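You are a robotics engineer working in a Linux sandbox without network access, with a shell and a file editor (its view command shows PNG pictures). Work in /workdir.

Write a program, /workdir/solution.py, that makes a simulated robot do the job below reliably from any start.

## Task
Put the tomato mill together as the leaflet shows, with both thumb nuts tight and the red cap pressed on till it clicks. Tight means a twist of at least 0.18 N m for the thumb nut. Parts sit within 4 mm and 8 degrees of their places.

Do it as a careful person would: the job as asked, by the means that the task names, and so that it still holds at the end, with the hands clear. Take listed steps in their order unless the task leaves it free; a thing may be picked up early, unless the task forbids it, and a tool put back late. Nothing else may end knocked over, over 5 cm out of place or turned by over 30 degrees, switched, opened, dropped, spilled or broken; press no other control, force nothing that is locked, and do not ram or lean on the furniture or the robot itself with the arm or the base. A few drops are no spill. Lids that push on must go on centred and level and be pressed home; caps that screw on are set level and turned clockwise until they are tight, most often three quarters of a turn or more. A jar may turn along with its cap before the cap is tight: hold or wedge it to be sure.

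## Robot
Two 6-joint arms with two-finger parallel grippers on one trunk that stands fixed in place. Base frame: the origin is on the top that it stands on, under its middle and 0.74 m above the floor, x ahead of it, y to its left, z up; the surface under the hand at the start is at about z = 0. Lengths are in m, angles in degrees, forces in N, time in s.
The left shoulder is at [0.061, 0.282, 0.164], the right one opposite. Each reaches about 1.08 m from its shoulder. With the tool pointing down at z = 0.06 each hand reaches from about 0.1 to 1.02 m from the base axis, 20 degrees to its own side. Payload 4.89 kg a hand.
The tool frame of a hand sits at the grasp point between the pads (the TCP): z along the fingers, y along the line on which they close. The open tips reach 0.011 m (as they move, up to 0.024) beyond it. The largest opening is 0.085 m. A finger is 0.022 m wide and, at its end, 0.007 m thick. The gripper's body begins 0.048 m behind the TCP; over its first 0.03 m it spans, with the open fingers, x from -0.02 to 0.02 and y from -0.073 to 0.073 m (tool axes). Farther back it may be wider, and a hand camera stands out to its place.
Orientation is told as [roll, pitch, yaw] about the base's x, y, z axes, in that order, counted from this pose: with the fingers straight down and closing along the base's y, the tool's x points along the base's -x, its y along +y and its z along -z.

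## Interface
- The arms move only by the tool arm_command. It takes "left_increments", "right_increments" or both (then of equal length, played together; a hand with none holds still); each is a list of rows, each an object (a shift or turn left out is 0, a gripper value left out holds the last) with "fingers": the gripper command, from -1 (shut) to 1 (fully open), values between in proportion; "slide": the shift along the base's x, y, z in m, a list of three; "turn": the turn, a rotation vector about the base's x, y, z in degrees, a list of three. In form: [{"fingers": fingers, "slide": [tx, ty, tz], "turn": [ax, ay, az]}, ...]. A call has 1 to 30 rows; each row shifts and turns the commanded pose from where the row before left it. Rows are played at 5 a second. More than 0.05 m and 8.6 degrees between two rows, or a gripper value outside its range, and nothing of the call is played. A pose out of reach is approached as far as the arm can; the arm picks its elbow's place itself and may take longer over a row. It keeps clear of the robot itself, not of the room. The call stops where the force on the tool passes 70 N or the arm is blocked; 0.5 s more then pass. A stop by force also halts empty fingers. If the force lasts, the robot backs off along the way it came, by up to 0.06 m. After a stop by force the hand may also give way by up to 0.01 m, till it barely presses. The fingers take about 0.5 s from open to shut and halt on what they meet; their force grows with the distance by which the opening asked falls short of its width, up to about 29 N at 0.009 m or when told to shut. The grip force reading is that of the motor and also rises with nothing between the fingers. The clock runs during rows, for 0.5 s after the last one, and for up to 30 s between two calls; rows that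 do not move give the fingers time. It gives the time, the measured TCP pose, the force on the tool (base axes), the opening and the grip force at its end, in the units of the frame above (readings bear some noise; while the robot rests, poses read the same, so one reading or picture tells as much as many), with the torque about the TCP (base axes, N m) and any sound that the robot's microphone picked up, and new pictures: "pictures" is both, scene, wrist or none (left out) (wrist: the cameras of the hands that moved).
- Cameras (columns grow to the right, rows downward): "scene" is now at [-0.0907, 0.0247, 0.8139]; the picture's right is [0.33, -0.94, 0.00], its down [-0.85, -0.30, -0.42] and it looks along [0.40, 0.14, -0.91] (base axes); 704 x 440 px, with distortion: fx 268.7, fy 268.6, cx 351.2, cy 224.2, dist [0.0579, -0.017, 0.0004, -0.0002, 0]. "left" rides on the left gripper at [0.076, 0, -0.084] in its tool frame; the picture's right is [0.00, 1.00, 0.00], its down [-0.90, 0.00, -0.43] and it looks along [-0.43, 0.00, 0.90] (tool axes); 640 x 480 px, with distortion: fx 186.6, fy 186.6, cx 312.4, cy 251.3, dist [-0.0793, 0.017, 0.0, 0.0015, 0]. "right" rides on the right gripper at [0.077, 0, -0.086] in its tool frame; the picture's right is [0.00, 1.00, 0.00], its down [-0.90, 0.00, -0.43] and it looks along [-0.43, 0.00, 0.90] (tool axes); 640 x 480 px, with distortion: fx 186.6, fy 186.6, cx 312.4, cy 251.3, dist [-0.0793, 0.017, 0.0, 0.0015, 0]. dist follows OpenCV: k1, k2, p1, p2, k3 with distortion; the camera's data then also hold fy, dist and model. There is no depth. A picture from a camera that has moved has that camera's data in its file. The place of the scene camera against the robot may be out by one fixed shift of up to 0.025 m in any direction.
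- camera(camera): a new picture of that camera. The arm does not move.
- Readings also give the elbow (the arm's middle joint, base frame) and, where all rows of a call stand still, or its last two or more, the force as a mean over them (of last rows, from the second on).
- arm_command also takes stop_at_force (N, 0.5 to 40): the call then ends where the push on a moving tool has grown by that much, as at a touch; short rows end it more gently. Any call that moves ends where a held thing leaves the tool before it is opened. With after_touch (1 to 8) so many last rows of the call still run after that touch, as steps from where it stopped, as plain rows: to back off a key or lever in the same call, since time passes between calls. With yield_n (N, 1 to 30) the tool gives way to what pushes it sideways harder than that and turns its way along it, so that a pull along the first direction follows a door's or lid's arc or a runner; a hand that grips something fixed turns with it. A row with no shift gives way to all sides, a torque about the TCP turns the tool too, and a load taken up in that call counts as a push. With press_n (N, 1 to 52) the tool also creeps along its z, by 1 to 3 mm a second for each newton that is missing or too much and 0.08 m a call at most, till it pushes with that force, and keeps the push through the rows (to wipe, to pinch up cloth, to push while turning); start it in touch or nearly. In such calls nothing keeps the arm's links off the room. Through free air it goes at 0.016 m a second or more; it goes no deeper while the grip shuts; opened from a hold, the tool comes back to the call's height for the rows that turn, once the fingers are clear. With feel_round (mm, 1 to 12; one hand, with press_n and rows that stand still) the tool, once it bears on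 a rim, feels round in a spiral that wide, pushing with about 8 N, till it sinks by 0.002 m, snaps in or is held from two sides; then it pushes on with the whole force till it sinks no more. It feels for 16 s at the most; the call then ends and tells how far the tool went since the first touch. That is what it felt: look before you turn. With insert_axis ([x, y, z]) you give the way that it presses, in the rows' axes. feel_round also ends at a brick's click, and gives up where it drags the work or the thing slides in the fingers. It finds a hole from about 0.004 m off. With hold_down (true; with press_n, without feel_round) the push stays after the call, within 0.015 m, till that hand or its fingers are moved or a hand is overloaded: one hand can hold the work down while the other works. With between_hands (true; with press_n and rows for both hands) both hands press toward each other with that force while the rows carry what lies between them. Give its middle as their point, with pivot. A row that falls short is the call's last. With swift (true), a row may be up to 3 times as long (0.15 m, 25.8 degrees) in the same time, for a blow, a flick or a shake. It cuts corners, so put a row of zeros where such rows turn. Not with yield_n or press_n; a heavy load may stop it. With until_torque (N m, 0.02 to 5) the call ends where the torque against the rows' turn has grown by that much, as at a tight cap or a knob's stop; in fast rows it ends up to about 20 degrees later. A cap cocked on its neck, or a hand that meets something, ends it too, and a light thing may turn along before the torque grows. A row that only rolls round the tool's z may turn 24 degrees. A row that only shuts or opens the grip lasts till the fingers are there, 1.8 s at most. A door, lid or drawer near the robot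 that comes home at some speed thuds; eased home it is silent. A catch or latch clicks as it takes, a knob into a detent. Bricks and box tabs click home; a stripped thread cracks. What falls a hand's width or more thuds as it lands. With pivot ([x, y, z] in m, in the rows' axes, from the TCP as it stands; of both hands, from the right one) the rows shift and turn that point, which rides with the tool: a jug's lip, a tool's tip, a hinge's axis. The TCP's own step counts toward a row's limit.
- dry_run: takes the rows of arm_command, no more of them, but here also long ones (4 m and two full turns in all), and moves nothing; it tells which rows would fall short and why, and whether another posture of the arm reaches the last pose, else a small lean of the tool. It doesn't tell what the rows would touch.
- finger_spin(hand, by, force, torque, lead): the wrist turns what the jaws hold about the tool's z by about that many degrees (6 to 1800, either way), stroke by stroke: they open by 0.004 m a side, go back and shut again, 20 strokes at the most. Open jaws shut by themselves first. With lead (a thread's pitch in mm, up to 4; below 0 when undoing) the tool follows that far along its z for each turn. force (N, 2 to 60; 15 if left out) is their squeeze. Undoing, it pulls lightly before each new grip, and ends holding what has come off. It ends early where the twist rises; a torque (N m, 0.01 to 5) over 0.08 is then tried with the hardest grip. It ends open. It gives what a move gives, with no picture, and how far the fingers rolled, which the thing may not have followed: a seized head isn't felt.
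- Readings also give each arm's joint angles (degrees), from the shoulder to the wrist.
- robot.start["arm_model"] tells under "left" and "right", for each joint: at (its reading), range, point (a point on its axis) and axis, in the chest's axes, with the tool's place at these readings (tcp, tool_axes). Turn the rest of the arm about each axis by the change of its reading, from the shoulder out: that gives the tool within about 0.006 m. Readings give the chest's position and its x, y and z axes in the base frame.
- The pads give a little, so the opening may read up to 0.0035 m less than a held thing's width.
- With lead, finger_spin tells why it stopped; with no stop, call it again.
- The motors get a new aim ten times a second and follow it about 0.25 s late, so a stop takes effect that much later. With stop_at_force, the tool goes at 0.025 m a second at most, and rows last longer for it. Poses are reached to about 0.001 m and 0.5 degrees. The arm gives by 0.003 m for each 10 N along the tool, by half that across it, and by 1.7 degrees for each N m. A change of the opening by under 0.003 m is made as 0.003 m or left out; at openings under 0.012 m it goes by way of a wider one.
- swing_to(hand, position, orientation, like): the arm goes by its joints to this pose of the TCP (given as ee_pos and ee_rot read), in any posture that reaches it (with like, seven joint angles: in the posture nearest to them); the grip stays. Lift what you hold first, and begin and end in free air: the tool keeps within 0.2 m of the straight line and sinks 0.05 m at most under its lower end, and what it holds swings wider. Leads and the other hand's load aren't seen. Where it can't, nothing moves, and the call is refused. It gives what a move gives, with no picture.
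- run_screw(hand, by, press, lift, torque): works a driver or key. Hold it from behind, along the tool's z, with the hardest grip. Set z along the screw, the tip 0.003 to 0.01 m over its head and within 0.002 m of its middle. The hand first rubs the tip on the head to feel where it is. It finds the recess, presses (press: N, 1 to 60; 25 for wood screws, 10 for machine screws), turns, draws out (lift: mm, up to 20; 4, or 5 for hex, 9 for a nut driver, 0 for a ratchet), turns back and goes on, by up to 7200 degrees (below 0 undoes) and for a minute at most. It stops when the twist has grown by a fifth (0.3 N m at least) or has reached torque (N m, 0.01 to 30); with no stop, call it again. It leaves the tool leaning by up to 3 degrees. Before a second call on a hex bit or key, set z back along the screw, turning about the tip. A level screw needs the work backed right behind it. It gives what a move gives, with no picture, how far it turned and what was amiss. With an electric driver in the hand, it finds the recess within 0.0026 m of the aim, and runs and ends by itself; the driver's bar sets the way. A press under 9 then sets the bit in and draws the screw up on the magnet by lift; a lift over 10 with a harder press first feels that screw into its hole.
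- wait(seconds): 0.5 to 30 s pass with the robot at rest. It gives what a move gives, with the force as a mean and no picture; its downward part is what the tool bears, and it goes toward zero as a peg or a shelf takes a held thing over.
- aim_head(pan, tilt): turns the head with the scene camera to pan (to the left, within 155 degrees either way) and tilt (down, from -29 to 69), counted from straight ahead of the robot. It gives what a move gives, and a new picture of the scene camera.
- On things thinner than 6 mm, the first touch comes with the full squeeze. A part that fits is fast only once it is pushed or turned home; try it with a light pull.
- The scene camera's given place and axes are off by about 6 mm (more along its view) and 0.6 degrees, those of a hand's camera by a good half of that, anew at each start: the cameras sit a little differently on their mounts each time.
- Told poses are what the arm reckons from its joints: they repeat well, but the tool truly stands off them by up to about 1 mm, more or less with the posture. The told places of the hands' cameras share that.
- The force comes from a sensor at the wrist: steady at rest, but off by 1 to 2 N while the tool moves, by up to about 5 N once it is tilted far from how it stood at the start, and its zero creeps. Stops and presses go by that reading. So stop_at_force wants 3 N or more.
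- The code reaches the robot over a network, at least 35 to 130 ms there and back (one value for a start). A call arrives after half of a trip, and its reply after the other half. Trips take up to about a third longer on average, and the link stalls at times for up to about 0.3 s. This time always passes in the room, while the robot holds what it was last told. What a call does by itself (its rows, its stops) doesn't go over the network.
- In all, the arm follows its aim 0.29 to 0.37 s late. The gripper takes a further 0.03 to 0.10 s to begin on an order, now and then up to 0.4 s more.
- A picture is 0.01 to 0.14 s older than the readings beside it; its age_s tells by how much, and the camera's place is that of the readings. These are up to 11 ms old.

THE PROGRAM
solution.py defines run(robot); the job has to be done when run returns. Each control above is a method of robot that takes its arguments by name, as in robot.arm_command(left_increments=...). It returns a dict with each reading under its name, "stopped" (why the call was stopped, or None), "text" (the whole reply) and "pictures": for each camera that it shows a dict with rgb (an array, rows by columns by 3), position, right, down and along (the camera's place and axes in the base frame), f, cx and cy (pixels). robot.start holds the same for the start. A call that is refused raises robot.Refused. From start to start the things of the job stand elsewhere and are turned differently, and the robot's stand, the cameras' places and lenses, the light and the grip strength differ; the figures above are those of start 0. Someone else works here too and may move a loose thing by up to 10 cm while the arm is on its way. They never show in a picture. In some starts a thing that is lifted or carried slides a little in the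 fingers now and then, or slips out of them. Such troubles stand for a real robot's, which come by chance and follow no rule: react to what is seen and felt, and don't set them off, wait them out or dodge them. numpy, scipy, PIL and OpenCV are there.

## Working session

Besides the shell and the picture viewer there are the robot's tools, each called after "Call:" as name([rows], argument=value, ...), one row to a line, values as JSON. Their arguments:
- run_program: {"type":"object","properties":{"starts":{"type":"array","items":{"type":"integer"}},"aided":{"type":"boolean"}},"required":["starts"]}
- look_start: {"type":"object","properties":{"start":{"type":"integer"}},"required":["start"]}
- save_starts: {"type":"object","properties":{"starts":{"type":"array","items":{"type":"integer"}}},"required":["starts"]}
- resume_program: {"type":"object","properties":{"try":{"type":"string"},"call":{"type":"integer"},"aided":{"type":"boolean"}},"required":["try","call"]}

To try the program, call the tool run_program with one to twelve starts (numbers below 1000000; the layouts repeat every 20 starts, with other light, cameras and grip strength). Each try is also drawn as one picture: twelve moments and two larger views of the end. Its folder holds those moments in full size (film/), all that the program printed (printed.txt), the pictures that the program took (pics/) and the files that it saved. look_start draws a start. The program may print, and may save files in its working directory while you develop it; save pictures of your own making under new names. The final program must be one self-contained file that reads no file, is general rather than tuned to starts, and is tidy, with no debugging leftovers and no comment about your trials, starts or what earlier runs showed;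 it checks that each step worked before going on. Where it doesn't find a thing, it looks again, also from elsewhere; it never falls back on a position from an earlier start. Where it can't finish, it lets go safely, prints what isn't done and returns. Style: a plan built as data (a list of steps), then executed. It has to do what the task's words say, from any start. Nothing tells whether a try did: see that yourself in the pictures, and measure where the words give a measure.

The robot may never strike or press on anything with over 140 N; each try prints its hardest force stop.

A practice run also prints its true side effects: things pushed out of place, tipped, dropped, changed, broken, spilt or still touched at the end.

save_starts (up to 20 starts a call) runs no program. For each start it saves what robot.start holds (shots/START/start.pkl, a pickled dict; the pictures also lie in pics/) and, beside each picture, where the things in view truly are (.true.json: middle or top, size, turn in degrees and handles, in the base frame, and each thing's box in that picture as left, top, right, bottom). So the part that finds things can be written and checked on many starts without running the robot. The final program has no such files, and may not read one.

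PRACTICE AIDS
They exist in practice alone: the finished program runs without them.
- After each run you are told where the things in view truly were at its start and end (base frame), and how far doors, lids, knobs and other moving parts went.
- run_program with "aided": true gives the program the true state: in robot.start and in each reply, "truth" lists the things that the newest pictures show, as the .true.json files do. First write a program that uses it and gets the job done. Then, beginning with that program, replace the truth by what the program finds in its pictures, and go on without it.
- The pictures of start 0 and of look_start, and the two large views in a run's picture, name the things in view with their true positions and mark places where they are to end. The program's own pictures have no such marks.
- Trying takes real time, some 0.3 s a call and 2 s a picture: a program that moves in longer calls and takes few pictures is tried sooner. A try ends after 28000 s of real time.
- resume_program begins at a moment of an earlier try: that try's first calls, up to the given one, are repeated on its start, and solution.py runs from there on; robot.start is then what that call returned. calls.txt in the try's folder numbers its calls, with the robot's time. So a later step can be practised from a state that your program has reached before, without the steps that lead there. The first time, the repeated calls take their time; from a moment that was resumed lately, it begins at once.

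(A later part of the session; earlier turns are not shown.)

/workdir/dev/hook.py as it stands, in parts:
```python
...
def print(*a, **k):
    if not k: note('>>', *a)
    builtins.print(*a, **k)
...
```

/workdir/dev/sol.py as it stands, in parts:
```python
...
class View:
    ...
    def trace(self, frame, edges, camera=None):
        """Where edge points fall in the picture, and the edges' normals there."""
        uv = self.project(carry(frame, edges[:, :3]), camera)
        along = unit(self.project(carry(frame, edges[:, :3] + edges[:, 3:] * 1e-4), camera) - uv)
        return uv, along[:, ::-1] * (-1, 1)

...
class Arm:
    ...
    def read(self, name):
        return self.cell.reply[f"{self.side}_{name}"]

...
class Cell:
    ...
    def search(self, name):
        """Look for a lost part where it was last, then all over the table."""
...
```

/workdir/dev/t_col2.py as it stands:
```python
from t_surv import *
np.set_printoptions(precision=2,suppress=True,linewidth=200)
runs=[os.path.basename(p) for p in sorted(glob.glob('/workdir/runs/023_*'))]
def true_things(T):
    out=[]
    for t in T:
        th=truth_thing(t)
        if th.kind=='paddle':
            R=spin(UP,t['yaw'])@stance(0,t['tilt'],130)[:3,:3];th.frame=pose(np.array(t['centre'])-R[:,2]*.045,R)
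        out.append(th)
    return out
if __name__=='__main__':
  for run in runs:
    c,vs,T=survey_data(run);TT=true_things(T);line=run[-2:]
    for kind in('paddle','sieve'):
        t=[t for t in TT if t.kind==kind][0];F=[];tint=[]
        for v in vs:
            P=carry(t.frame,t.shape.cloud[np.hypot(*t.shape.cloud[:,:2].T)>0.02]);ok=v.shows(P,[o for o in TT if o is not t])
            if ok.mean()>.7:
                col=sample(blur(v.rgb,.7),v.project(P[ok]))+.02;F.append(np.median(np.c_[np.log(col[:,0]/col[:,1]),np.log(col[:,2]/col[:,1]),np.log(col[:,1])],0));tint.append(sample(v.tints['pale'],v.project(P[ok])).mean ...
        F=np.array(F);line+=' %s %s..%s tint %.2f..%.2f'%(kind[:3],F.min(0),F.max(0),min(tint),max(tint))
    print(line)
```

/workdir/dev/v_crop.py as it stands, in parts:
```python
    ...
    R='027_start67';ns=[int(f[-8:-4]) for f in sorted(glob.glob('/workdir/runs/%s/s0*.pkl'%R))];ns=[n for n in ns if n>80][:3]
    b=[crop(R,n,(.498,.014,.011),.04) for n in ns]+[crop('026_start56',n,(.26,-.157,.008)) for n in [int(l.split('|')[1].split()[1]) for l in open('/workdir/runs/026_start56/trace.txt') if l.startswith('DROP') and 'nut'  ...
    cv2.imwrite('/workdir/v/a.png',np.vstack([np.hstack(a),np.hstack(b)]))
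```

```bash
cd /workdir; cat src/h_seat.py dev/hook.py dev/data.py dev/x_drop.py
```

```text
# ---------------------------------------------------------------- putting a part on its seat

SHAFT_PLAY = (0.0015, 0.0015, 0.0003, 1, 1, 4)
HOME_WITHIN = 2.5
# Level shifts in mm by which a part that catches is tried again, the nearest first.
PECKS = sorted(((x, y, 0) for x in range(-2, 3) for y in range(-2, 3) if 0 < abs(x) + abs(y) <= 2), key=np.linalg.norm)


def weigh_up(cell, arm):
    """A picture in which the held part's pose in the fingers is found anew."""
    view, kind = arm.look(), arm.load.kind
    pads = view.tool @ pose(carry(arm.load.frame, np.multiply(arm.grasp.grip.at, MM)))
    turnable, large = len(LOOKS[kind].yaws) > 1, arm.load.shape.extent > 0.035
    spread = (0.002, 0.001, 0.002 if large else 0.0007, 0, 1.5 * turnable, 2 * turnable)
    view.load = fit([view], view.load, spread, cell.obstacles(), about=pads)[0]
    arm.load = Thing(kind, inverse(view.tool) @ view.load.frame)
    return view


def measure(cell, arm, views):
    """Look at the held part and at its seat. Gives the tool's pose with the part home."""
    part = arm.part
    views.append(weigh_up(cell, arm))
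    cell.locate_mill(views)
    seat = cell.things["bowl"].frame @ pose(np.multiply(part.seat, MM))
    if part.guide:
        paddle = cell.things["paddle"] = fit(views, cell.things["paddle"], SHAFT_PLAY, cell.obstacles("paddle"))[0]
        axis, foot = paddle.frame[:3, 2], paddle.frame[:3, 3]
        seat[:2, 3] = (foot + axis * (part.guide * MM - foot[2]) / axis[2])[:2]
        seat[:3, :3] = spin(UP, yaw_of(paddle.frame))
    now = yaw_of(views[-1].load.frame) - yaw_of(seat)
    yaw = now if len(part.yaws) > 2 else min(part.yaws, key=lambda yaw: abs(wrap(yaw - now)))
    return seat @ pose(axes=spin(UP, yaw)) @ inverse(arm.load.frame)


def line_up(cell, arm):
    """Bring the held part over its seat, looking from the side and then from close above. Gives the tool's pose at home."""
    part, views = arm.part, []
    home = best_seat(cell, arm, part, arm.load.frame, arm.grasp.grip)
    if home is None:
        raise Trouble(f"the {part.name} cannot be seated as it is held")
    clear = raised(home, (part.clear - part.seat[2]) * MM)
    arm.go(shifted(clear, clear[:3, 1] * 0.035))
    home = measure(cell, arm, views)
    arm.move([raised(home, clear[2, 3] - home[2, 3])])
    if not arm.lower(home[2, 3] + part.entry * MM + 0.006, 0.005, 5):
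        raise Trouble(f"the {part.name} met something over its seat")
    home = measure(cell, arm, views)
    arm.settle(raised(home, part.entry * MM + 0.002))
    return home


def sink(arm, home):
    """Lower the held part till it bears; if it catches, press it lightly. Gives how many mm it is short of home."""
    for pressed in (False, True):
        if pressed:
            arm.press(-UP, press_n=8)
        arm.lower(home[2, 3] - 0.004, 0.0015, 4)
        short = (arm.tool[2, 3] - home[2, 3]) / MM
        if short < HOME_WITHIN:
            break
    return short


def let_down(arm, home):
    """Lower the held part onto its seat; where it catches, lift it and try a little aside. True once it is home."""
    level = np.inf
    for _ in range(20):
        before, short = arm.tool, sink(arm, home)
        if short < HOME_WITHIN:
            return True
        if short < level - 2:
            level, centre, shifts = short, raised(before, arm.tool[2, 3] + 0.002 - before[2, 3]), list(PECKS)
        if not shifts or short > arm.part.entry + 3:
            return False
        arm.slide(UP * 0.002)
        arm.settle(shifted(centre, np.multiply(shifts.pop(0), MM)), 1)
    return False


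def insert(cell, arm):
    for _ in range(2):
        cell.heard = ""
        home = line_up(cell, arm)
        if let_down(arm, home):
            return
        arm.slide(UP * (home[2, 3] + arm.part.entry * MM + 0.012 - arm.aim[2, 3]), 0.004)
    raise Trouble(f"the {arm.part.name} does not go home")


def turn_true(cell, arm):
    """Turn the held part about its axis till it points along the bridge; the paddle goes round with it."""
    held = arm.aim @ arm.load.frame
    turn = pose(axes=spin(UP, wrap(yaw_of(cell.things["bowl"].frame) - yaw_of(held))))
    arm.move([held @ turn @ inverse(arm.load.frame)])
    cell.things["paddle"].frame = cell.things["paddle"].frame @ turn


def withdraw(arm):
    arm.slide(UP * max(0.225 - arm.aim[2, 3], 0.03), 0.02)


def on_seat(cell, part, views, height):
    """Whether the views show the part on its seat at a height in mm; if so, its pose is noted."""
    cell.locate_mill(views)
    seat = cell.things["bowl"].frame @ pose(np.multiply((*part.seat[:2], height), MM))
    rocking = 3 * (len(LOOKS[part.kind].yaws) > 1)
    thing = home_in(views, Thing(part.kind, seat), cell.obstacles(part.name), (0.0015, 0.0015, 0, rocking, rocking, rocking), 0.003)
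    there = thing.merit > 0.33 and np.linalg.norm((thing.frame - seat)[:3, 3]) < 0.005 and tilt_of(thing.frame) < 8
    if there:
        cell.things[part.name] = thing
    return there


def confirm(cell, arm, part, height):
    """Draw the hand up and see that the part is on its seat, if need be from other sides."""
    withdraw(arm)
    arm.fingers(WIDEST)
    with suppress(Trouble):
        if on_seat(cell, part, [arm.look()], height):
            return True
    return on_seat(cell, part, cell.look_round(cell.things["bowl"].middle), height)


def seat_part(cell, part):
    arm = fetch(cell, part)
    insert(cell, arm)
    if part.guide and len(part.yaws) == 1:
        turn_true(cell, arm)
    let_go(cell, arm)
    if not confirm(cell, arm, part, part.seat[2]):
        cell.lose(part.name)
        raise Trouble(f"the {part.name} is not on its seat")
    cell.fitted.append(part.name)


# ---------------------------------------------------------------- making parts fast

NUT_DOWN, PITCH, NUT_OPENING = 138, 1.0, 0.038
LEAST_TWIST, TIGHT_TWIST, FIRM_TWIST = 0.19, 0.21, 0.28


def reach_over(cell, part, opening):
    """Bring the hand that is out upright over a fitted part. Gives it, and its pose with the tips at the part's foot."""
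    arm = cell.by_readiness()[0]
    place = cell.things[part.name].frame[:3, 3] + UP * tip_reach(0.02)
    tools = np.array([pose(place, tool_axes(yaw)) for yaw in range(0, 360, 10)])
    room = arm.room([raised(tool, 0.02) for tool in tools], opening, cell.obstacles(part.name))
    tool = tools[np.argmin(strain(arm, tools) + 2 * np.maximum(1 - room / 0.01, 0))]
    arm.go(raised(tool, 0.045), opening)
    return arm, tool


def tighten(cell, part):
    """Spin the nut down, counting its turns, till it is on the bridge and bears the twist."""
    arm, tool = reach_over(cell, part, NUT_OPENING)
    nut, first = cell.things[part.name], cell.height(part.name)

    def rise():
        return cell.height(part.name) - NUT_DOWN

    def turn(degrees, torque):
        grip = raised(tool, (NUT_DOWN + max(rise(), 0) + 5.5 - first) * MM)
        arm.move([grip], NUT_OPENING)
        arm.settle(grip, 2)
        reply = arm.command("finger_spin", hand=arm.side, by=degrees, lead=PITCH * np.sign(degrees), torque=torque)
        nut.frame = raised(nut.frame, -np.sign(degrees) * abs(reply["fingers rolled"]) / 360 * PITCH * MM)
        return "twist" in (reply["stopped"] or "")

    for _ in range(7):
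        if turn(np.clip(rise() / PITCH * 360 + 60, 90, 800), TIGHT_TWIST if rise() > -0.3 else LEAST_TWIST):
            break
    else:
        nut.frame = raised(nut.frame, max(-rise(), 0) * MM)
        raise Trouble(f"the {part.name} does not come tight")
    if rise() > 1.5:
        turn(-200, FIRM_TWIST)
        raise Trouble(f"the {part.name} binds before it is down")
    turn(30, FIRM_TWIST)
    if not confirm(cell, arm, part, NUT_DOWN):
        raise Trouble(f"the {part.name} is not down on the bridge")


def press_home(cell, part):
    """Press the cap with the shut finger tips, harder and harder, till it clicks."""
    arm, foot = reach_over(cell, part, 0.02)
    top = raised(foot, cell.things[part.name].shape.cloud[:, 2].max())
    arm.fingers(0)
    arm.move([raised(top, 0.008)])
    arm.settle(raised(top, 0.007), 2)
    if arm.lower(top[2, 3] - 0.006, 0.001, 4):
        raise Trouble(f"the finger tips did not meet the {part.name}")
    for force in (18, 28, 40, 52):
        arm.press(-UP, press_n=force)
        if "snap" in cell.heard:
            break
    arm.slide(UP * 0.006, 0.002)
    if not confirm(cell, arm, part, part.seat[2]) or "snap" not in cell.heard:
        raise Trouble(f"the {part.name} did not click home")


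# ---- development only
import pickle, time, os, glob, sys
np.set_printoptions(precision=2, suppress=True, linewidth=200)
_N = dict(calls=0, pics=0)
import builtins
def note(*a):
    with open('trace.txt', 'a') as f: builtins.print(*a, file=f)
def print(*a, **k):
    if not k: note('>>', *a)
    builtins.print(*a, **k)
_call, _look = Cell.call, Arm.look
def _state(cell):
    return dict(things={n: (t.kind, t.frame.copy(), t.merit) for n, t in cell.things.items()}, fitted=list(cell.fitted),
                arms={s: dict(aim=a.aim, mount=a.mount, parked=a.parked, load=(a.load.kind, a.load.frame) if a.load else None, part=a.part and a.part.name, grasp=a.grasp and (vars(a.grasp.grip), a.grasp.turn, a.grasp.lean, a.grasp.tool, a.grasp.above)) for s, a in cell.arms.items()})
def _restore(cell, st):
    cell.things = {n: Thing(k, f) for n, (k, f, m) in st['things'].items()}; cell.fitted = st['fitted']
    for s, a in cell.arms.items():
        d = st['arms'][s]; a.aim, a.mount, a.parked = d['aim'], d['mount'], d['parked']; a.load = Thing(*d['load']) if d['load'] else None; a.part = {p.name: p for p in PARTS}.get(d.get('part')); a.grasp = d['grasp'] and Grasp(Grip(**d['grasp'][0]), *d['grasp'][1:], a)
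def call(self, name, **k):
    pickle.dump(_state(self), open('st%04d.pkl' % _N['calls'], 'wb'))
    r = _call(self, name, **k); _N['calls'] += 1; self.last = r
    if 'left_ee_pos' in r:
        for sd, a in self.arms.items():
            if sd + '_increments' in k or k.get('hand') == sd:
                rows = k.get(sd + '_increments', []); T = a.tool
                print(_N['calls'], '%.1f' % r['clock'], sd[0], len(rows), 'd', np.sum([x.get('slide', [0, 0, 0]) for x in rows], 0) * 1000, np.sum([x.get('turn', [0, 0, 0]) for x in rows], 0), 'at', T[:3, 3] * 1000, r[sd + '_ee_rot'], 'F', r[sd + '_wrist_force'], 'M', r[sd + '_moment'], 'op %.1f' % (r[sd + '_opening'] * 1000), {x: y for x, y in k.items() if 'incr' not in x}, file=open('log.txt', 'a'))
    if r['stopped'] or 'out of reach' in r['text'] or 'heard' in r or name not in ('arm_command', 'camera') or 'press_n' in k:
        lines = [l for l in r['text'].split('\n') if not l.startswith(('left_', 'right_', 'chest', 'head p', 'clock', 'picture', 'left joints', 'right joints'))]
        note('   [%d t=%.0f] %s' % (_N['calls'], self.reply['clock'], ' / '.join(lines).replace('the force on the tool changed by as much as was asked','touch').split('; the commanded')[0][:300]))
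    return r
def look(self):
    v = _look(self); r = self.cell.last
    pickle.dump(dict(pic=r['pictures'][self.side], cam=self.side, read={k: x for k, x in self.cell.reply.items() if k not in ('pictures', 'truth')},
                     truth=r.get('truth'), state=_state(self.cell)), open('s%04d.pkl' % _N['calls'], 'wb'))
    return v
Cell.call, Arm.look = call, look
def _trace(owner, name, after=None):
    f = getattr(owner, name) if not isinstance(owner, dict) else owner[name]
    def g(*a, **k):
        r = f(*a, **k)
        note('[%d] %s' % (_N['calls'], after(r, *a)))
        return r
    setattr(owner, name, g) if not isinstance(owner, dict) else owner.__setitem__(name, g)
def _d(f): return '%s yaw %.2f tilt %.1f' % (f[:3, 3] * 1000, yaw_of(f), tilt_of(f))
_trace(Cell, 'recheck', lambda r, c, v, n: 'recheck %s %s m%.2f' % (n, _d(r.frame), r.merit))
_trace(Cell, 'survey', lambda r, c, n: 'survey cpu %.0f ' % time.process_time() + '; '.join('%s %s m%.2f' % (n, np.round(t.frame[:3, 3] * 1000), t.merit) for n, t in c.things.items()))
_trace(globals(), 'choose_grasp', lambda g, c, s: 'grasp %s %s %s turn %d lean %d cost %.1f' % (s.name, g.arm.side, g.grip.at, g.turn, g.lean, g.cost))
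_trace(globals(), 'pick', lambda a, c, s: 'picked %s opening %.1f t=%.0f held %s' % (s.name, a.read('opening') * 1000, c.reply['clock'], _d(pose(axes=FINGERS_DOWN) @ a.load.frame)))
_trace(globals(), 'measure', lambda h, c, a, v: 'measure held %s m%.2f | bowl %s m%.2f%s' % (_d(pose(axes=FINGERS_DOWN) @ a.load.frame), merit(v[-1:], Thing(a.load.kind, v[-1].load.frame), c.obstacles()), _d(c.things['bowl'].frame), c.things['bowl'].merit, ' | onto ' + _d(inverse(c.things['bowl'].frame) @ c.things['paddle'].frame) if a.part.guide else ''))
_trace(globals(), 'sink', lambda r, a, h: 'sink %s short %.1f off %s F %s' % (a.part.name, r, (a.tool - h)[:2, 3] * 1000, a.read('wrist_force')))
_trace(globals(), 'let_down', lambda r, a, h: 'let_down %s off %s' % (r, (a.tool - h)[:3, 3] * 1000))
_home_in = home_in
def home_in(*a, **k):
    _N['thing'] = _home_in(*a, **k); return _N['thing']
_trace(globals(), 'on_seat', lambda r, c, s, v, h: 'on_seat %s %s views %d %s m%.2f bowl m%.2f t=%.0f' % (s.name, r, len(v), _d(inverse(c.things['bowl'].frame) @ _N['thing'].frame), _N['thing'].merit, c.things['bowl'].merit, c.reply['clock']))
_trace(Cell, 'search', lambda r, c, n: 'search %s %s m%.2f' % (n, _d(c.things[n].frame), c.things[n].merit))
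_trace(globals(), 'set_down', lambda r, c, a: 'set_down %s %s' % (a.part.name, _d(c.things[a.part.name].frame)))
def resume(robot, folder, n):
    cell = Cell.__new__(Cell)
    st0 = pickle.load(open('/workdir/shots/0/start.pkl', 'rb'))
    robot.start = {**st0, **robot.start} if 'arm_model' not in robot.start else robot.start
    cell.__init__(robot); _restore(cell, pickle.load(open('/workdir/runs/%s/st%04d.pkl' % (folder, n), 'rb'))); _N['calls'] = n
    return cell
import os;os.environ['OMP_NUM_THREADS']='1'
import sys,time;sys.path.insert(0,'/workdir/dev')
from vz import *
from sol import *
import sol
NAMES={'sieve plate':'sieve','mill paddle':'paddle','coil spring':'spring','mill bridge':'bridge','mill crank':'crank','thumb nut':'nut','crank cap':'cap','mill bowl':'bowl','paddle holder':'paddle holder','bridge holder':'bridge holder','leaflet':'leaflet'}
START=load('/workdir/shots/0/start.pkl')
class FakeCell:
    def __init__(s,read):
        s.reply={**START,**read};s.arms={h:Arm(s,h) for h in('left','right')}
def mkview(d,mount=np.eye(4)):
    c=FakeCell(d['read']);a=c.arms[d['cam']]
    v=View(d['pic'],a.tool,a.read('opening'),np.vstack([a.body()[:-12],a.other.body(),Linkage.MAST]),mount);v.side=d['cam'];v.raw=d['pic']['rgb'];return v
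def truth_thing(t):
    k=NAMES[t['name']];c=np.array(t['centre'],float);R=spin(UP,t['yaw']);c[2]=0
    if k=='leaflet': c-=R[:,1]*0.093
    if k=='bridge holder': R=spin(UP,t['yaw']+90)
    if k=='bridge': c[2]=0.012
    if k=='crank': c-=R[:,0]*0.034
    th=Thing(k,pose(c,R));th.t=t;return th
def run_data(run):
    ds=[load(f) for f in sorted(glob.glob(f'/workdir/runs/{run}/s0*.pkl'))]
    T={}
    for d in ds:
        for t in d['truth'] or []: T[(t['name'],tuple(np.round(t['centre'],2)))]=t
    return [mkview(d) for d in ds if d['cam']!='scene'],[truth_thing(t) for t in T.values()]
def show(v,th,things=(),size=320,margin=12,extra=()):
    e=v.outline(th,things);al=v.project(carry(th.frame,th.shape.cloud))
    al=np.clip(al,0,(640,480));lo=al.min(0)-margin;hi=al.max(0)+margin;c=(lo+hi)/2;k=size/max(hi-lo)
    M=np.array([[-k,0,size/2+k*c[0]],[0,-k,size/2+k*c[1]]])
    im=cv2.warpAffine(np.clip(v.rgb[...,::-1]*190,0,255).astype(np.uint8),M,(size,size),flags=cv2.INTER_CUBIC)
    for t,col in [(th,(0,255,0))]+[(x,(255,0,255)) for x in extra]:
        e=v.outline(t,[o for o in [*things,th,*extra] if o is not t])
        if len(e):
            for u in (v.project(carry(t.frame,e[:,:3]))@M[:,:2].T+M[:,2]): cv2.circle(im,(int(u[0]*16),int(u[1]*16)),14,col,-1,cv2.LINE_AA,4)
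    return im
RUNS=['009_start33']+[os.path.basename(p) for p in sorted(glob.glob('/workdir/runs/010_*'))]
def calib(vs,bowl):
    for radii in((10,7,5,3),(3,2,1.5,1.5)):
        bowl,m=fit(vs,bowl,[.02,.02,0,0,0,5],radii=radii,mount=[.005,.005,.005,.6,.6,.6])
        for v in vs: v.set_mount(inverse(v.told)@v.frame@m)
    return bowl,inverse(vs[0].told)@vs[0].frame
def prepared(run):
    f=f'/workdir/runs/{run}/prep.pkl'
    vs,T=run_data(run);B=[t for t in T if t.kind=='bowl'][0]
    for h in('left','right'):
        w=[v for v in vs if v.side==h];b,m=calib(w[-3:],B)
        for v in w: v.set_mount(m)
    return vs,T
class Rob:
    class Refused(Exception): pass
    def __init__(s): s.start=START
def layout(n):
    T={}
    files=glob.glob(f'/workdir/shots/{n}/pics/*.true.json')
    ts=[t for f in files for t in (lambda d:d if isinstance(d,list) else d.get('things',d))(json.load(open(f)))]
    for f in glob.glob(f'/workdir/runs/010_start{n+20}/s0*.pkl'): ts=ts+(load(f)['truth'] or [])
    for t in ts: T[(t['name'],tuple(np.round(t['centre'],2)))]=t
    things={}
    for t in T.values():
        th=truth_thing(t);name=th.kind
        if name=='nut': name='second nut' if 'first nut' in things else 'first nut'
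        if name=='paddle':
            R=spin(UP,t['yaw'])@stance(0,t['tilt'],130)[:3,:3];th.frame=pose(np.array(t['centre'])-R[:,2]*.045,R)
        things[name]=th
    c=Cell(Rob());c.things=things;return c
def state_cell(f):
    d=load(f);st=d.get('state',d);c=Cell(Rob())
    if 'read' in d: c.reply={**START,**d['read']}
    c.things={n:Thing(k,fr) for n,(k,fr,m) in st['things'].items()};c.fitted=st['fitted']
    for s,a in c.arms.items():
        e=st['arms'][s];a.aim,a.mount,a.parked=e['aim'],e['mount'],e['parked'];a.load=Thing(*e['load']) if e['load'] else None;a.part={p.name:p for p in PARTS}.get(e.get('part'));a.grasp=e.get('grasp') and Grasp(Grip(**e['grasp'][0]),*e['grasp'][1:],a)
    return c,d

def drop(cell, part, rng):
    arm = fetch(cell, part)
    home = best_seat(cell, arm, part, arm.load.frame, arm.grasp.grip)
    clear = raised(home, (part.clear - part.seat[2]) * MM)
    goal = shifted(clear, clear[:3, 1] * 0.035)
    poses = arm.way(arm.aim, goal, arm.read("opening"), cell.obstacles(), arm.load) + [goal]
    poses = [p for a, b in zip([arm.aim] + poses, poses) for p in straight(a, b, 0.048, 8.4)]
    k = int(rng.integers(1, len(poses)))
    if k > 20:
        arm.move(poses[:k - 10]); poses = poses[k - 10:]; k = 10
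    poses = poses[:k + 2]
    rows = [{"slide": (b[:3, 3] - a[:3, 3]).tolist(), "turn": turn_between(a, b).tolist()} for a, b in zip([arm.aim] + poses, poses)]
    rows[k]["fingers"] = 2 * (arm.grasp.grip.width * MM + 0.008) / WIDEST - 1
    load, arm.load = arm.load, None
    r = arm.command("arm_command", **{f"{arm.side}_increments": rows})
    place = carry(poses[k], load.middle)
    arm.slide(UP * max(0.25 - arm.aim[2, 3], 0.01))
    n0 = _N['calls']
    cell.look_round(place)
    word = {'nut': 'thumb nut', 'cap': 'crank cap', 'crank': 'mill crank', 'spring': 'coil spring', 'bridge': 'mill bridge', 'sieve': 'sieve plate', 'paddle': 'mill paddle'}[part.kind]
    known = [t for n, t in cell.things.items() if t.kind == part.kind]
    ts = [t for t in cell.last.get('truth') or [] if t['name'] == word and all(np.linalg.norm(k.middle - t['centre']) > 0.015 for k in known)]
    t = min(ts, key=lambda t: np.linalg.norm(t['centre'] - place)) if ts else None
    n1 = _N['calls']
    if t and np.linalg.norm((t['centre'] - place)[:2]) > 0.08:
        cell.look_round(np.array(t['centre']))
    note('DROP', part.name, '|', n0, n1, _N['calls'], '|', np.round(place * 1000), r.get('heard'), '|', t)


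def run(robot):
    cell = Cell(robot)
    rng = np.random.default_rng(int(robot.start['left_ee_pos'][0] * 1e4 + robot.start['right_ee_pos'][0] * 1e6))
    carry_out(cell, PLAN[0])
    keep = rng.integers(0, 5)
    for i, part in enumerate(PARTS):
        try:
            cell.failed_grasps = []
            if i < keep:
                carry_out(cell, Step(part.name, seat_part, part, 3))
            elif part.name in cell.things:
                drop(cell, part, rng)
        except Trouble as e:
            note('trouble', part.name, e)
            with suppress(Trouble):
                recover(cell)
```

```bash
cd /workdir; grep -h DROP runs/026_start*/trace.txt | wc -l; for d in runs/026_start*; do grep DROP $d/trace.txt | sed "s/^/$(basename $d | sed 's/026_start//') /" | python3 -c "
import sys,re
for l in sys.stdin:
    a=l.split('|'); 
    try: t=eval(a[3])
    except Exception as e: t=None
    print(a[0].replace('DROP ',''),a[1],a[2].strip()[:40], t and ([round(x*1000) for x in t['centre']], t['yaw'], t.get('tilt')))
"; done; cat dev/t_find2.py dev/v_crop.py
```

```text
63
54 bridge   109 115 115  [267. -12. 201.] None ([255, -15, 134], 78.0, 180)
54 first nut   125 131 137  [ 312. -179.  168.] thud ([420, -181, 12], 102.0, 65)
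54 second nut   147 153 153  [304.  71. 216.] None ([313, 46, 92], -127.0, 36)
54 crank   180 186 193  [ 230. -103.  208.] thud, thud ([27, -146, 13], 55.0, 87)
54 cap   210 216 216  [272. 151. 193.] thud ([273, 163, 9], 31.0, 0)
55 first nut   144 150 150  [ 242. -222.  168.] thud ([220, -239, 8], 6.0, 0)
55 crank   180 186 186  [ 324. -299.  135.] None ([390, -310, 27], -116.0, 5)
55 cap   196 202 202  [221. 150. 145.] thud ([294, 125, 11], -155.0, 90)
56 first nut   171 177 177  [ 288. -136.  120.] None ([260, -157, 8], -159.0, 180)
56 second nut   187 193 193  [310. 220. 188.] thud ([309, 221, 8], 105.0, 0)
56 crank   209 215 215  [ 258. -249.   65.] None ([291, -244, 23], -80.0, 0)
56 cap   226 232 232  [364. 416.  48.] None ([303, 421, 11], 131.0, 85)
57 bridge   119 125 125  [392. -84. 201.] None ([409, -157, 77], -56.0, 144)
57 first nut   135 141 141  [365. -77. 188.] None ([320, -35, 81], 78.0, 0)
57 second nut   150 156 156  [355.  29. 216.] None ([374, 31, 92], -100.0, 171)
57 crank   167 173 179  [409. -44. 208.] thud ([503, 20, 13], -101.0, 87)
57 cap   188 194 194  [458. 192. 121.] None ([466, 222, 17], -165.0, 0)
58 paddle   63 69 69  [415. 116. 226.] thud ([462, 117, 44], -157.0, 14)
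58 spring   78 84 84  [371. 263.  80.] None ([353, 328, 11], 10.0, 90)
58 bridge   93 99 105  [ 363. -120.  199.] None ([301, -255, 4], 12.0, 0)
58 first nut   114 120 120  [ 212. -218.   96.] None ([173, -240, 8], -5.0, 0)
58 second nut   129 135 141  [367. 106. 192.] None ([344, 20, 85], 171.0, 90)
58 crank   150 156 162  [ 281. -196.  135.] None ([167, -257, 15], 32.0, 115)
59 bridge   103 109 109  [275. -50. 184.] None ([277, -51, 134], -90.0, 0)
59 first nut   119 125 125  [ 270. -134.  188.] None ([271, -134, 146], 154.0, 0)
59 second nut   134 140 140  [251.  -1. 216.] None ([247, -17, 92], -56.0, 172)
59 crank   161 167 167  [ 209. -278.   64.] None ([228, -315, 23], 141.0, 0)
59 cap   177 183 183  [341.  68. 170.] thud ([345, 78, 9], -58.0, 0)
60 bridge   122 128 128  [255.  50. 184.] None ([252, 33, 134], 81.0, 0)
60 first nut   138 144 144  [ 380. -190.   96.] None ([381, -189, 8], -85.0, 0)
60 second nut   154 160 160  [ 422. -162.   72.] None ([423, -188, 8], -145.0, 0)
60 crank   177 183 189  [233. -54. 207.] thud, thud ([144, 56, 13], -105.0, 87)
60 cap   198 202 202  [566. 200. 241.] thud ([563, 245, 11], 11.0, 85)
61 paddle   65 71 77  [398.  79. 227.] None ([344, 2, 127], 100.0, 81)
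61 spring   86 92 92  [301.  94. 200.] thud ([245, 119, 16], -47.0, 180)
61 first nut   109 115 115  [ 360. -112.  169.] thud ([358, -131, 28], 109.0, 0)
61 second nut   125 131 137  [401. 140. 192.] None ([609, 261, 12], 83.0, 90)
61 crank   147 153 159  [508.  50. 160.] None ([571, 119, 13], -91.0, 87)
61 cap   168 174 180  [343. 140. 217.] thud ([431, 189, 11], 35.0, 85)
62 bridge   122 128 134  [ 340. -115.  200.] None ([260, -189, 10], -84.0, 177)
62 first nut   143 149 155  [ 352. -134.  192.] thud ([282, -192, 12], 98.0, 90)
62 second nut   164 170 176  [358. 132. 188.] thud ([504, 107, 8], 36.0, 0)
62 crank   191 197 197  [305. -34. 232.] None ([295, -64, 103], -131.0, 143)
62 cap   207 213 224  [456.  96. 169.] thud ([574, 377, 9], 70.0, 0)
63 sieve   49 55 55  [209.  67. 189.] None ([245, 39, 70], 70.0, 165)
63 paddle   65 71 77  [345. 137. 202.] thud ([512, 196, 27], -144.0, 119)
63 spring   87 93 93  [214. 100. 200.] None ([224, 87, 85], -155.0, 124)
63 bridge   103 109 109  [ 194. -114.  153.] None ([193, -123, 16], -13.0, 0)
63 first nut   125 131 131  [270. -35. 188.] thud ([246, -41, 12], -92.0, 90)
63 second nut   140 146 152  [305.  71. 192.] None ([203, 64, 81], -16.0, 102)
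63 crank   162 168 168  [ 275. -103.  207.] None ([208, -89, 23], -139.0, 91)
63 cap   178 184 184  [321. 152. 194.] thud ([297, 185, 11], 41.0, 134)
64 first nut   167 173 173  [315. -27. 188.] thud ([319, -45, 8], 173.0, 0)
64 second nut   182 188 188  [282.  64. 216.] None ([254, 40, 87], -98.0, 174)
64 crank   198 205 212  [261.  -2. 232.] thud ([71, -219, 23], -162.0, 0)
64 cap   222 228 228  [476. 202.  97.] None ([491, 231, 9], -88.0, 0)
65 paddle   67 73 79  [383. 166. 226.] None ([458, 271, 24], 33.0, 120)
65 spring   89 95 95  [320. 157. 201.] None ([324, 193, 146], 59.0, 0)
65 bridge   105 111 111  [371. -86. 128.] None ([371, -88, 16], 3.0, 0)
65 first nut   121 127 127  [315.  23. 188.] thud ([304, -3, 8], 169.0, 0)
65 second nut   137 143 143  [493. -58.  96.] None ([503, -95, 8], -54.0, 0)
65 crank   153 159 159  [ 335. -158.  136.] None ([280, -156, 13], -62.0, 87)
65 cap   168 174 174  [504. 234. 122.] None ([552, 254, 9], -157.0, 0)
from t_col2 import *
from multiprocessing import Pool
def one(run):
    if run in RUNS: vs,TT=prepared(run)
    else: c,vs,T=survey_data(run);TT=true_things(T)
    known=[];out=[];t00=time.time()
    for k in ['bowl','leaflet']+[p.kind for p in sorted(PARTS,key=lambda p:-SHAPES[p.kind].extent)]+['paddle holder']:
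        g=find(vs[:3] if k=='bowl' else vs,k,known);tt=[t for t in TT if t.kind==k]
        if not g: out.append(k[:3]+' NONE');continue
        if not tt: out.append(k[:3]+' ?');continue
        t=min(tt,key=lambda t:np.linalg.norm(t.middle-g.middle))
        if k=='bowl': known.append(t)
        else: known.append(g)
        e=np.linalg.norm(carry(g.frame,(0,0,.045))-t.t['centre'] if k=='paddle' else (g.frame-t.frame)[:3,3])*1e3
        dy=wrap(yaw_of(g.frame)-yaw_of(t.frame))*(len(LOOKS[k].yaws)>1)
        if k=='bridge': dy=wrap(2*dy)/2
        out.append('%s %s%.0f%s(%.0f)'%(k[:3],'!!' if e>(25 if k in('bowl','leaflet') else 5) or abs(dy)>10 else '',e,'/%.0f'%dy if abs(dy)>3 else '',g.merit*100))
    if os.environ.get('F'):
        out.append('| false')
        for k in [p.kind for p in PARTS if p is not SECOND_NUT]:
            g=find(vs,k,known);out.append('%s %.0f'%(k[:3],g.merit*100) if g else '')
    return run[-2:]+' %2.0fs '%(time.time()-t00)+' '.join(out)
if __name__=='__main__':
    rs=[os.path.basename(p) for a in sys.argv[1:] for p in sorted(glob.glob('/workdir/runs/%s*'%a))]
    with Pool(2) as p:
        for l in p.imap(one,rs): print(l,flush=True)
from data import *
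def crop(run,n,p,half=0.03,size=256):
    d=load('/workdir/runs/%s/s%04d.pkl'%(run,n));v=mkview(d,d['state']['arms'][d['cam']]['mount'])
    u=v.project(np.array(p,float));k=size/2/(half*186/np.linalg.norm(v.eye-p))
    M=np.array([[-k,0,size/2+k*u[0]],[0,-k,size/2+k*u[1]]])
    im=cv2.warpAffine(v.raw[...,::-1],M,(size,size),flags=cv2.INTER_CUBIC);cv2.putText(im,'%s %d'%(run[-2:],n),(2,12),0,.45,(0,0,0));return im
if __name__=='__main__':
    R='027_start71'
    a=[crop(R,131,(.341,-.133,.008)),crop(R,148,(.317,-.121,.008)),crop(R,141,(.317,-.121,.008)),crop(R,154,(.361,.076,.188)),crop(R,170,(.340,.047,.146))]
    R='027_start67';ns=[int(f[-8:-4]) for f in sorted(glob.glob('/workdir/runs/%s/s0*.pkl'%R))];ns=[n for n in ns if n>80][:3]
    b=[crop(R,n,(.498,.014,.011),.04) for n in ns]+[crop('026_start56',n,(.26,-.157,.008)) for n in [int(l.split('|')[1].split()[1]) for l in open('/workdir/runs/026_start56/trace.txt') if l.startswith('DROP') and 'nut' in l][:2]]
    cv2.imwrite('/workdir/v/a.png',np.vstack([np.hstack(a),np.hstack(b)]))
```

```bash
cd /workdir; cat dev/vz.py
```

```text
import numpy as np, cv2, pickle, glob, json
def load(f): return pickle.load(open(f,'rb'))
def KD(p): return np.array([[p['f'],0,p['cx']],[0,p.get('fy',p['f']),p['cy']],[0,0,1.]]),np.array(p['dist'],float)
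def Rc(p): return np.array([p['right'],p['down'],p['along']],float)
def proj(p,P):
    P=np.asarray(P,float); c=(P-np.array(p['position']))@Rc(p).T
    z=np.maximum(c[...,2],1e-4)
    x=c[...,0]/z;y=c[...,1]/z;r2=x*x+y*y
    k1,k2,p1,p2,k3=p['dist']; k=1+k1*r2+k2*r2*r2+k3*r2**3
    xd=x*k+2*p1*x*y+p2*(r2+2*x*x); yd=y*k+p1*(r2+2*y*y)+2*p2*x*y
    return np.stack([xd*p['f']+p['cx'],yd*p.get('fy',p['f'])+p['cy']],-1)
def rays(p,uv):
    K,D=KD(p); n=cv2.undistortPointsIter(np.asarray(uv,float).reshape(-1,1,2),K,D,None,None,(3,50,1e-9)).reshape(-1,2)
    d=np.c_[n,np.ones(len(n))]@Rc(p); return d/np.linalg.norm(d,axis=1)[:,None]
def onz(p,uv,z):
    d=rays(p,uv);o=np.array(p['position']); return o+d*((z-o[2])/d[:,2:3])
def plane(p,o,eu,ev,W,H,res):
    u,v=np.meshgrid((np.arange(W)-W/2+.5)*res,(np.arange(H)-H/2+.5)*res)
    P=np.array(o)+u[...,None]*np.array(eu)+v[...,None]*np.array(ev)
    uv=proj(p,P).astype(np.float32)
    return cv2.remap(p['rgb'][...,::-1],uv[...,0],uv[...,1],cv2.INTER_CUBIC)
def tile(ims,n):
    h=max(i.shape[0] for i in ims);w=max(i.shape[1] for i in ims)
    ims=[cv2.copyMakeBorder(i,0,h-i.shape[0],0,w-i.shape[1],0) for i in ims]
    ims+= [ims[0]*0]*(-len(ims)%n)
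    return np.vstack([np.hstack(ims[r:r+n]) for r in range(0,len(ims),n)])
def gain(im,q=99.5):
    return np.clip(im*(250/np.percentile(im,q)),0,255).astype(np.uint8)
```

```bash
cd /workdir; for d in runs/025_* runs/027_*; do n=$(grep -c "slipped" $d/trace.txt); [ $n -gt 0 ] && { echo "== $d $n"; grep -B3 -A3 "slipped" $d/trace.txt | grep -v "^--" | cut -c1-210 | grep -v "recheck\|grasp "; }; done 2>/dev/null | head -120
```

```text
== runs/025_start52 1
[203] picked crank opening 24.0 t=711 held [ -0.39   0.   -25.7 ] yaw -0.23 tilt 0.2
   [204 t=714] heard: thud / stopped in row 8 (left hand): the held thing left the tool
>> Trouble in 'put the crank on the shaft': it slipped out of the fingers.
>> Trouble in 'put the crank on the shaft': the crank is not to be found.
>> Trouble in 'put the crank on the shaft': the crank is not where it was.
== runs/025_start53 1
   [131 t=280] stopped in row 3 (left hand): the held thing left the tool
>> Trouble in 'put the first thumb nut on its stud': it slipped out of the fingers.
[139] search first nut [ 162.94 -278.89    0.  ] yaw 0.00 tilt 0.0 m0.62
== runs/027_start67 1
   [80 t=175] stopped in row 3 (left hand): the held thing left the tool
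>> Trouble in 'put the spring over the shaft': it slipped out of the fingers.
>> Trouble in 'put the spring over the shaft': the spring is not to be found.
[136] search spring [487.22  13.12   0.  ] yaw 0.00 tilt 0.0 m0.46
== runs/027_start71 1
[136] picked first nut opening 24.8 t=286 held [ -0.62   0.   -28.1 ] yaw 44.80 tilt 0.2
   [137 t=288] heard: thud / stopped in row 5 (left hand): the held thing left the tool
>> Trouble in 'put the first thumb nut on its stud': it slipped out of the fingers.
[145] search first nut [ 316.72 -121.11    0.  ] yaw 0.00 tilt 0.0 m0.62
== runs/027_start73 2
[48] picked sieve opening 20.3 t=140 held [  0.09  -0.02 -28.8 ] yaw -74.90 tilt 0.2
   [49 t=142] stopped in row 5 (right hand): the held thing left the tool
>> Trouble in 'lay the sieve plate in the bowl': it slipped out of the fingers.
[57] search sieve [183.57 206.58   0.  ] yaw 0.00 tilt 0.0 m0.78
[242] picked crank opening 23.9 t=809 held [  0.22  -0.01 -29.67] yaw -0.19 tilt 0.1
   [243 t=812] stopped in row 8 (left hand): the held thing left the tool
>> Trouble in 'put the crank on the shaft': it slipped out of the fingers.
[251] search crank [ 397.11 -162.13    0.  ] yaw -6.64 tilt 0.0 m0.58
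== runs/027_start75 5
   [42 t=107] stopped in row 3 (left hand): the held thing left the tool
>> Trouble in 'lay the sieve plate in the bowl': it slipped out of the fingers.
[50] search sieve [ 67.91 178.07   0.  ] yaw 0.00 tilt 0.0 m0.82
   [58 t=136] stopped in row 3 (left hand): the held thing left the tool
>> Trouble in 'lay the sieve plate in the bowl': it slipped out of the fingers.
[66] search sieve [ 68.36 177.62   0.  ] yaw 0.00 tilt 0.0 m0.84
[152] picked first nut opening 24.8 t=296 held [  0.26   0.   -28.1 ] yaw 60.00 tilt 0.2
   [153 t=297] stopped in row 4 (left hand): the held thing left the tool
>> Trouble in 'put the first thumb nut on its stud': it slipped out of the fingers.
[161] search first nut [ 221.14 -240.57    0.  ] yaw 0.00 tilt 0.0 m0.65
[169] picked first nut opening 24.3 t=326 held [ -0.36   0.02 -28.2 ] yaw 60.20 tilt 0.1
   [170 t=327] heard: thud / stopped in row 5 (left hand): the held thing left the tool
>> Trouble in 'put the first thumb nut on its stud': it slipped out of the fingers.
[178] search first nut [ 221.08 -238.72    0.  ] yaw 0.00 tilt 0.0 m0.67
[221] picked second nut opening 23.7 t=561 held [ -7.43   0.03 -30.39] yaw 150.13 tilt 18.0
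   [222 t=563] heard: thud / stopped in row 8 (left hand): the held thing left the tool
>> Trouble in 'put the second thumb nut on its stud': it slipped out of the fingers.
[230] search second nut [411.59 -27.8    0.  ] yaw 0.00 tilt 0.0 m0.53
```

```bash
cd /workdir; python3 - <<'E'
import glob,re
for d in sorted(glob.glob('runs/02[357]_*')):
    try: tr=open(d+'/trace.txt').read().split('\n')
    except: 
        try: tr=open(d+'/printed.txt').read().split('\n')
        except: continue
    try: log={int(l.split()[0]):l for l in open(d+'/log.txt')}
    except: log={}
    for l in tr:
        if 'held thing left' in l:
            n=int(re.search(r'\[(\d+)',l).group(1))
            print(d[5:],l.strip()[:60]); 
            for k in (n-1,n):
                if k in log: print('      ',log[k][:130].strip())
E
```

```text
023_start44 [104 t=236] stopped in row 3 (left hand): the held thing lef
       103 234.7 l 1 d [0. 0. 0.] [0. 0. 0.] at [ 240.2 -175.7   32.6] [0.2, 0.1, 14.0] F [0.5, 0.2, 0.3] M [-0.02, 0.17, -0.01] op 26.0
       104 236.0 l 3 d [ 0.  0. 40.] [0. 0. 0.] at [ 239.9 -175.6   72.4] [0.2, 0.1, 14.0] F [0.6, 0.2, -0.4] M [-0.03, 0.08, 0.01] op 0.
025_start52 [204 t=714] heard: thud / stopped in row 8 (left hand): the 
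       203 711.3 l 3 d [ 0.  0. 40.] [0. 0. 0.] at [ 207.7 -255.4   65.5] [0.0, 0.2, -47.8] F [1.6, -0.1, -0.3] M [0.01, 0.22, -0.01] op
       204 713.5 l 13 d [166.54 255.1  139.49] [ -0.27   0.25 -41.57] at [ 315.8 -128.3  210.2] [-0.1, 0.2, -69.4] F [1.1, -0.2, 0.9] M [
025_start53 [131 t=280] stopped in row 3 (left hand): the held thing lef
       130 278.3 l 1 d [0. 0. 0.] [0. 0. 0.] at [ 163.3 -277.9   29. ] [0.2, 0.2, -74.9] F [0.0, -1.0, -0.1] M [0.11, -0.01, 0.0] op 23.5
       131 279.5 l 3 d [ 0.  0. 40.] [0. 0. 0.] at [ 163.3 -277.8   68.8] [0.2, 0.2, -74.9] F [0.0, -0.5, -0.9] M [0.03, 0.05, -0.01] op
027_start67 [80 t=175] stopped in row 3 (left hand): the held thing left
       79 173.5 l 1 d [0. 0. 0.] [0. 0. 0.] at [477.9  32.8  36.3] [0.0, -9.1, -150.2] F [0.7, 0.1, 0.2] M [0.0, 0.1, 0.02] op 20.4 {}
       80 174.9 l 3 d [ 0.  0. 40.] [0. 0. 0.] at [477.9  32.7  76. ] [0.0, -9.1, -150.2] F [1.4, 0.3, -0.9] M [-0.06, 0.23, 0.0] op 0.0
027_start71 [137 t=288] heard: thud / stopped in row 5 (left hand): the 
       136 286.0 l 3 d [ 0.  0. 40.] [0. 0. 0.] at [ 341.  -134.1   67.9] [0.0, -0.2, -44.8] F [-0.3, -0.4, -1.1] M [0.06, -0.04, -0.01]
       137 287.6 l 10 d [ 19.45 210.1  140.16] [-0.12 -0.16 12.78] at [358.2 -51.7 180.6] [-0.2, -0.7, -39.8] F [-0.5, -0.3, -0.5] M [0.0
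027_start73 [49 t=142] stopped in row 5 (right hand): the held thing lef
       48 140.2 r 3 d [ 0.  0. 40.] [0. 0. 0.] at [137.  244.6  68.9] [0.1, -0.2, 74.9] F [0.9, 0.6, -1.8] M [-0.09, 0.1, -0.02] op 20.3
       49 141.9 r 11 d [ 178.37 -221.38  139.95] [  0.22  -0.01 -30.49] at [229.8 158.9 169.2] [0.0, -0.2, 62.4] F [1.1, 0.2, -0.6] M [-0
027_start73 [243 t=812] stopped in row 8 (left hand): the held thing lef
       242 809.1 l 3 d [ 0.  0. 40.] [0. 0. 0.] at [ 483.5 -244.2   65.1] [0.2, 0.1, 32.1] F [-0.9, 0.1, -1.3] M [-0.04, -0.11, 0.0] op 2
       243 811.6 l 18 d [-110.    242.67  144.88] [  -0.02   -0.04 -122.53] at [ 439.9 -135.7  148.2] [0.1, -0.3, -21.6] F [-0.7, -0.2, -
027_start75 [42 t=107] stopped in row 3 (left hand): the held thing left
       41 105.6 l 1 d [0. 0. 0.] [0. 0. 0.] at [ 68.8 177.1  30.2] [0.0, 9.2, -59.9] F [-0.6, 0.0, 0.5] M [0.0, -0.12, -0.01] op 20.3 {}
       42 107.2 l 3 d [ 0.  0. 40.] [0. 0. 0.] at [ 68.7 177.4  70.6] [-0.1, 9.2, -59.9] F [-0.3, 0.3, -0.1] M [-0.02, -0.06, 0.0] op 0.0
027_start75 [58 t=136] stopped in row 3 (left hand): the held thing left
       57 134.6 l 1 d [0. 0. 0.] [0. 0. 0.] at [ 68.5 177.4  30.7] [0.0, 8.9, -60.2] F [-0.2, 0.1, 0.5] M [-0.04, -0.03, -0.03] op 20.3 {
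       58 135.9 l 3 d [ 0.  0. 40.] [0. 0. 0.] at [ 68.7 177.2  70.5] [0.0, 8.9, -60.2] F [-0.6, -0.1, -0.3] M [0.03, -0.1, -0.03] op 0.0
027_start75 [153 t=297] stopped in row 4 (left hand): the held thing lef
       152 295.9 l 3 d [ 0.  0. 40.] [0. 0. 0.] at [ 220.3 -239.4   68.2] [0.0, 0.2, -60.0] F [-0.2, -0.2, -0.4] M [0.03, -0.04, -0.02] o
       153 297.4 l 10 d [100.91 106.96 139.7 ] [-0.33  0.1   0.17] at [ 219.9 -239.5  151. ] [0.0, 0.2, -60.0] F [-0.1, 0.1, 0.0] M [-0.0
027_start75 [170 t=327] heard: thud / stopped in row 5 (left hand): the 
       169 325.8 l 3 d [ 0.  0. 40.] [0. 0. 0.] at [ 220.6 -240.    68.4] [-0.1, 0.0, -60.2] F [0.0, 0.2, -0.4] M [0.0, -0.01, -0.03] op
       170 327.4 l 10 d [101.25 105.56 140.24] [-0.05  0.09 -0.03] at [ 230.5 -231.   174.9] [-0.2, -0.3, -60.2] F [-0.3, 0.2, 0.1] M [-0
027_start75 [222 t=563] heard: thud / stopped in row 8 (left hand): the 
       221 560.8 l 3 d [ 0.  0. 40.] [0. 0. 0.] at [418.6 -16.7  71.6] [-0.2, -18.0, -150.1] F [-0.5, 1.3, -0.9] M [-0.17, -0.07, 0.06] o
       222 563.1 l 23 d [-219.88 -221.77  -10.27] [ 0.05  0.17 90.34] at [388.8 -63.7 205. ] [0.1, -17.9, -133.3] F [-0.4, 1.3, 0.0] M [-
```

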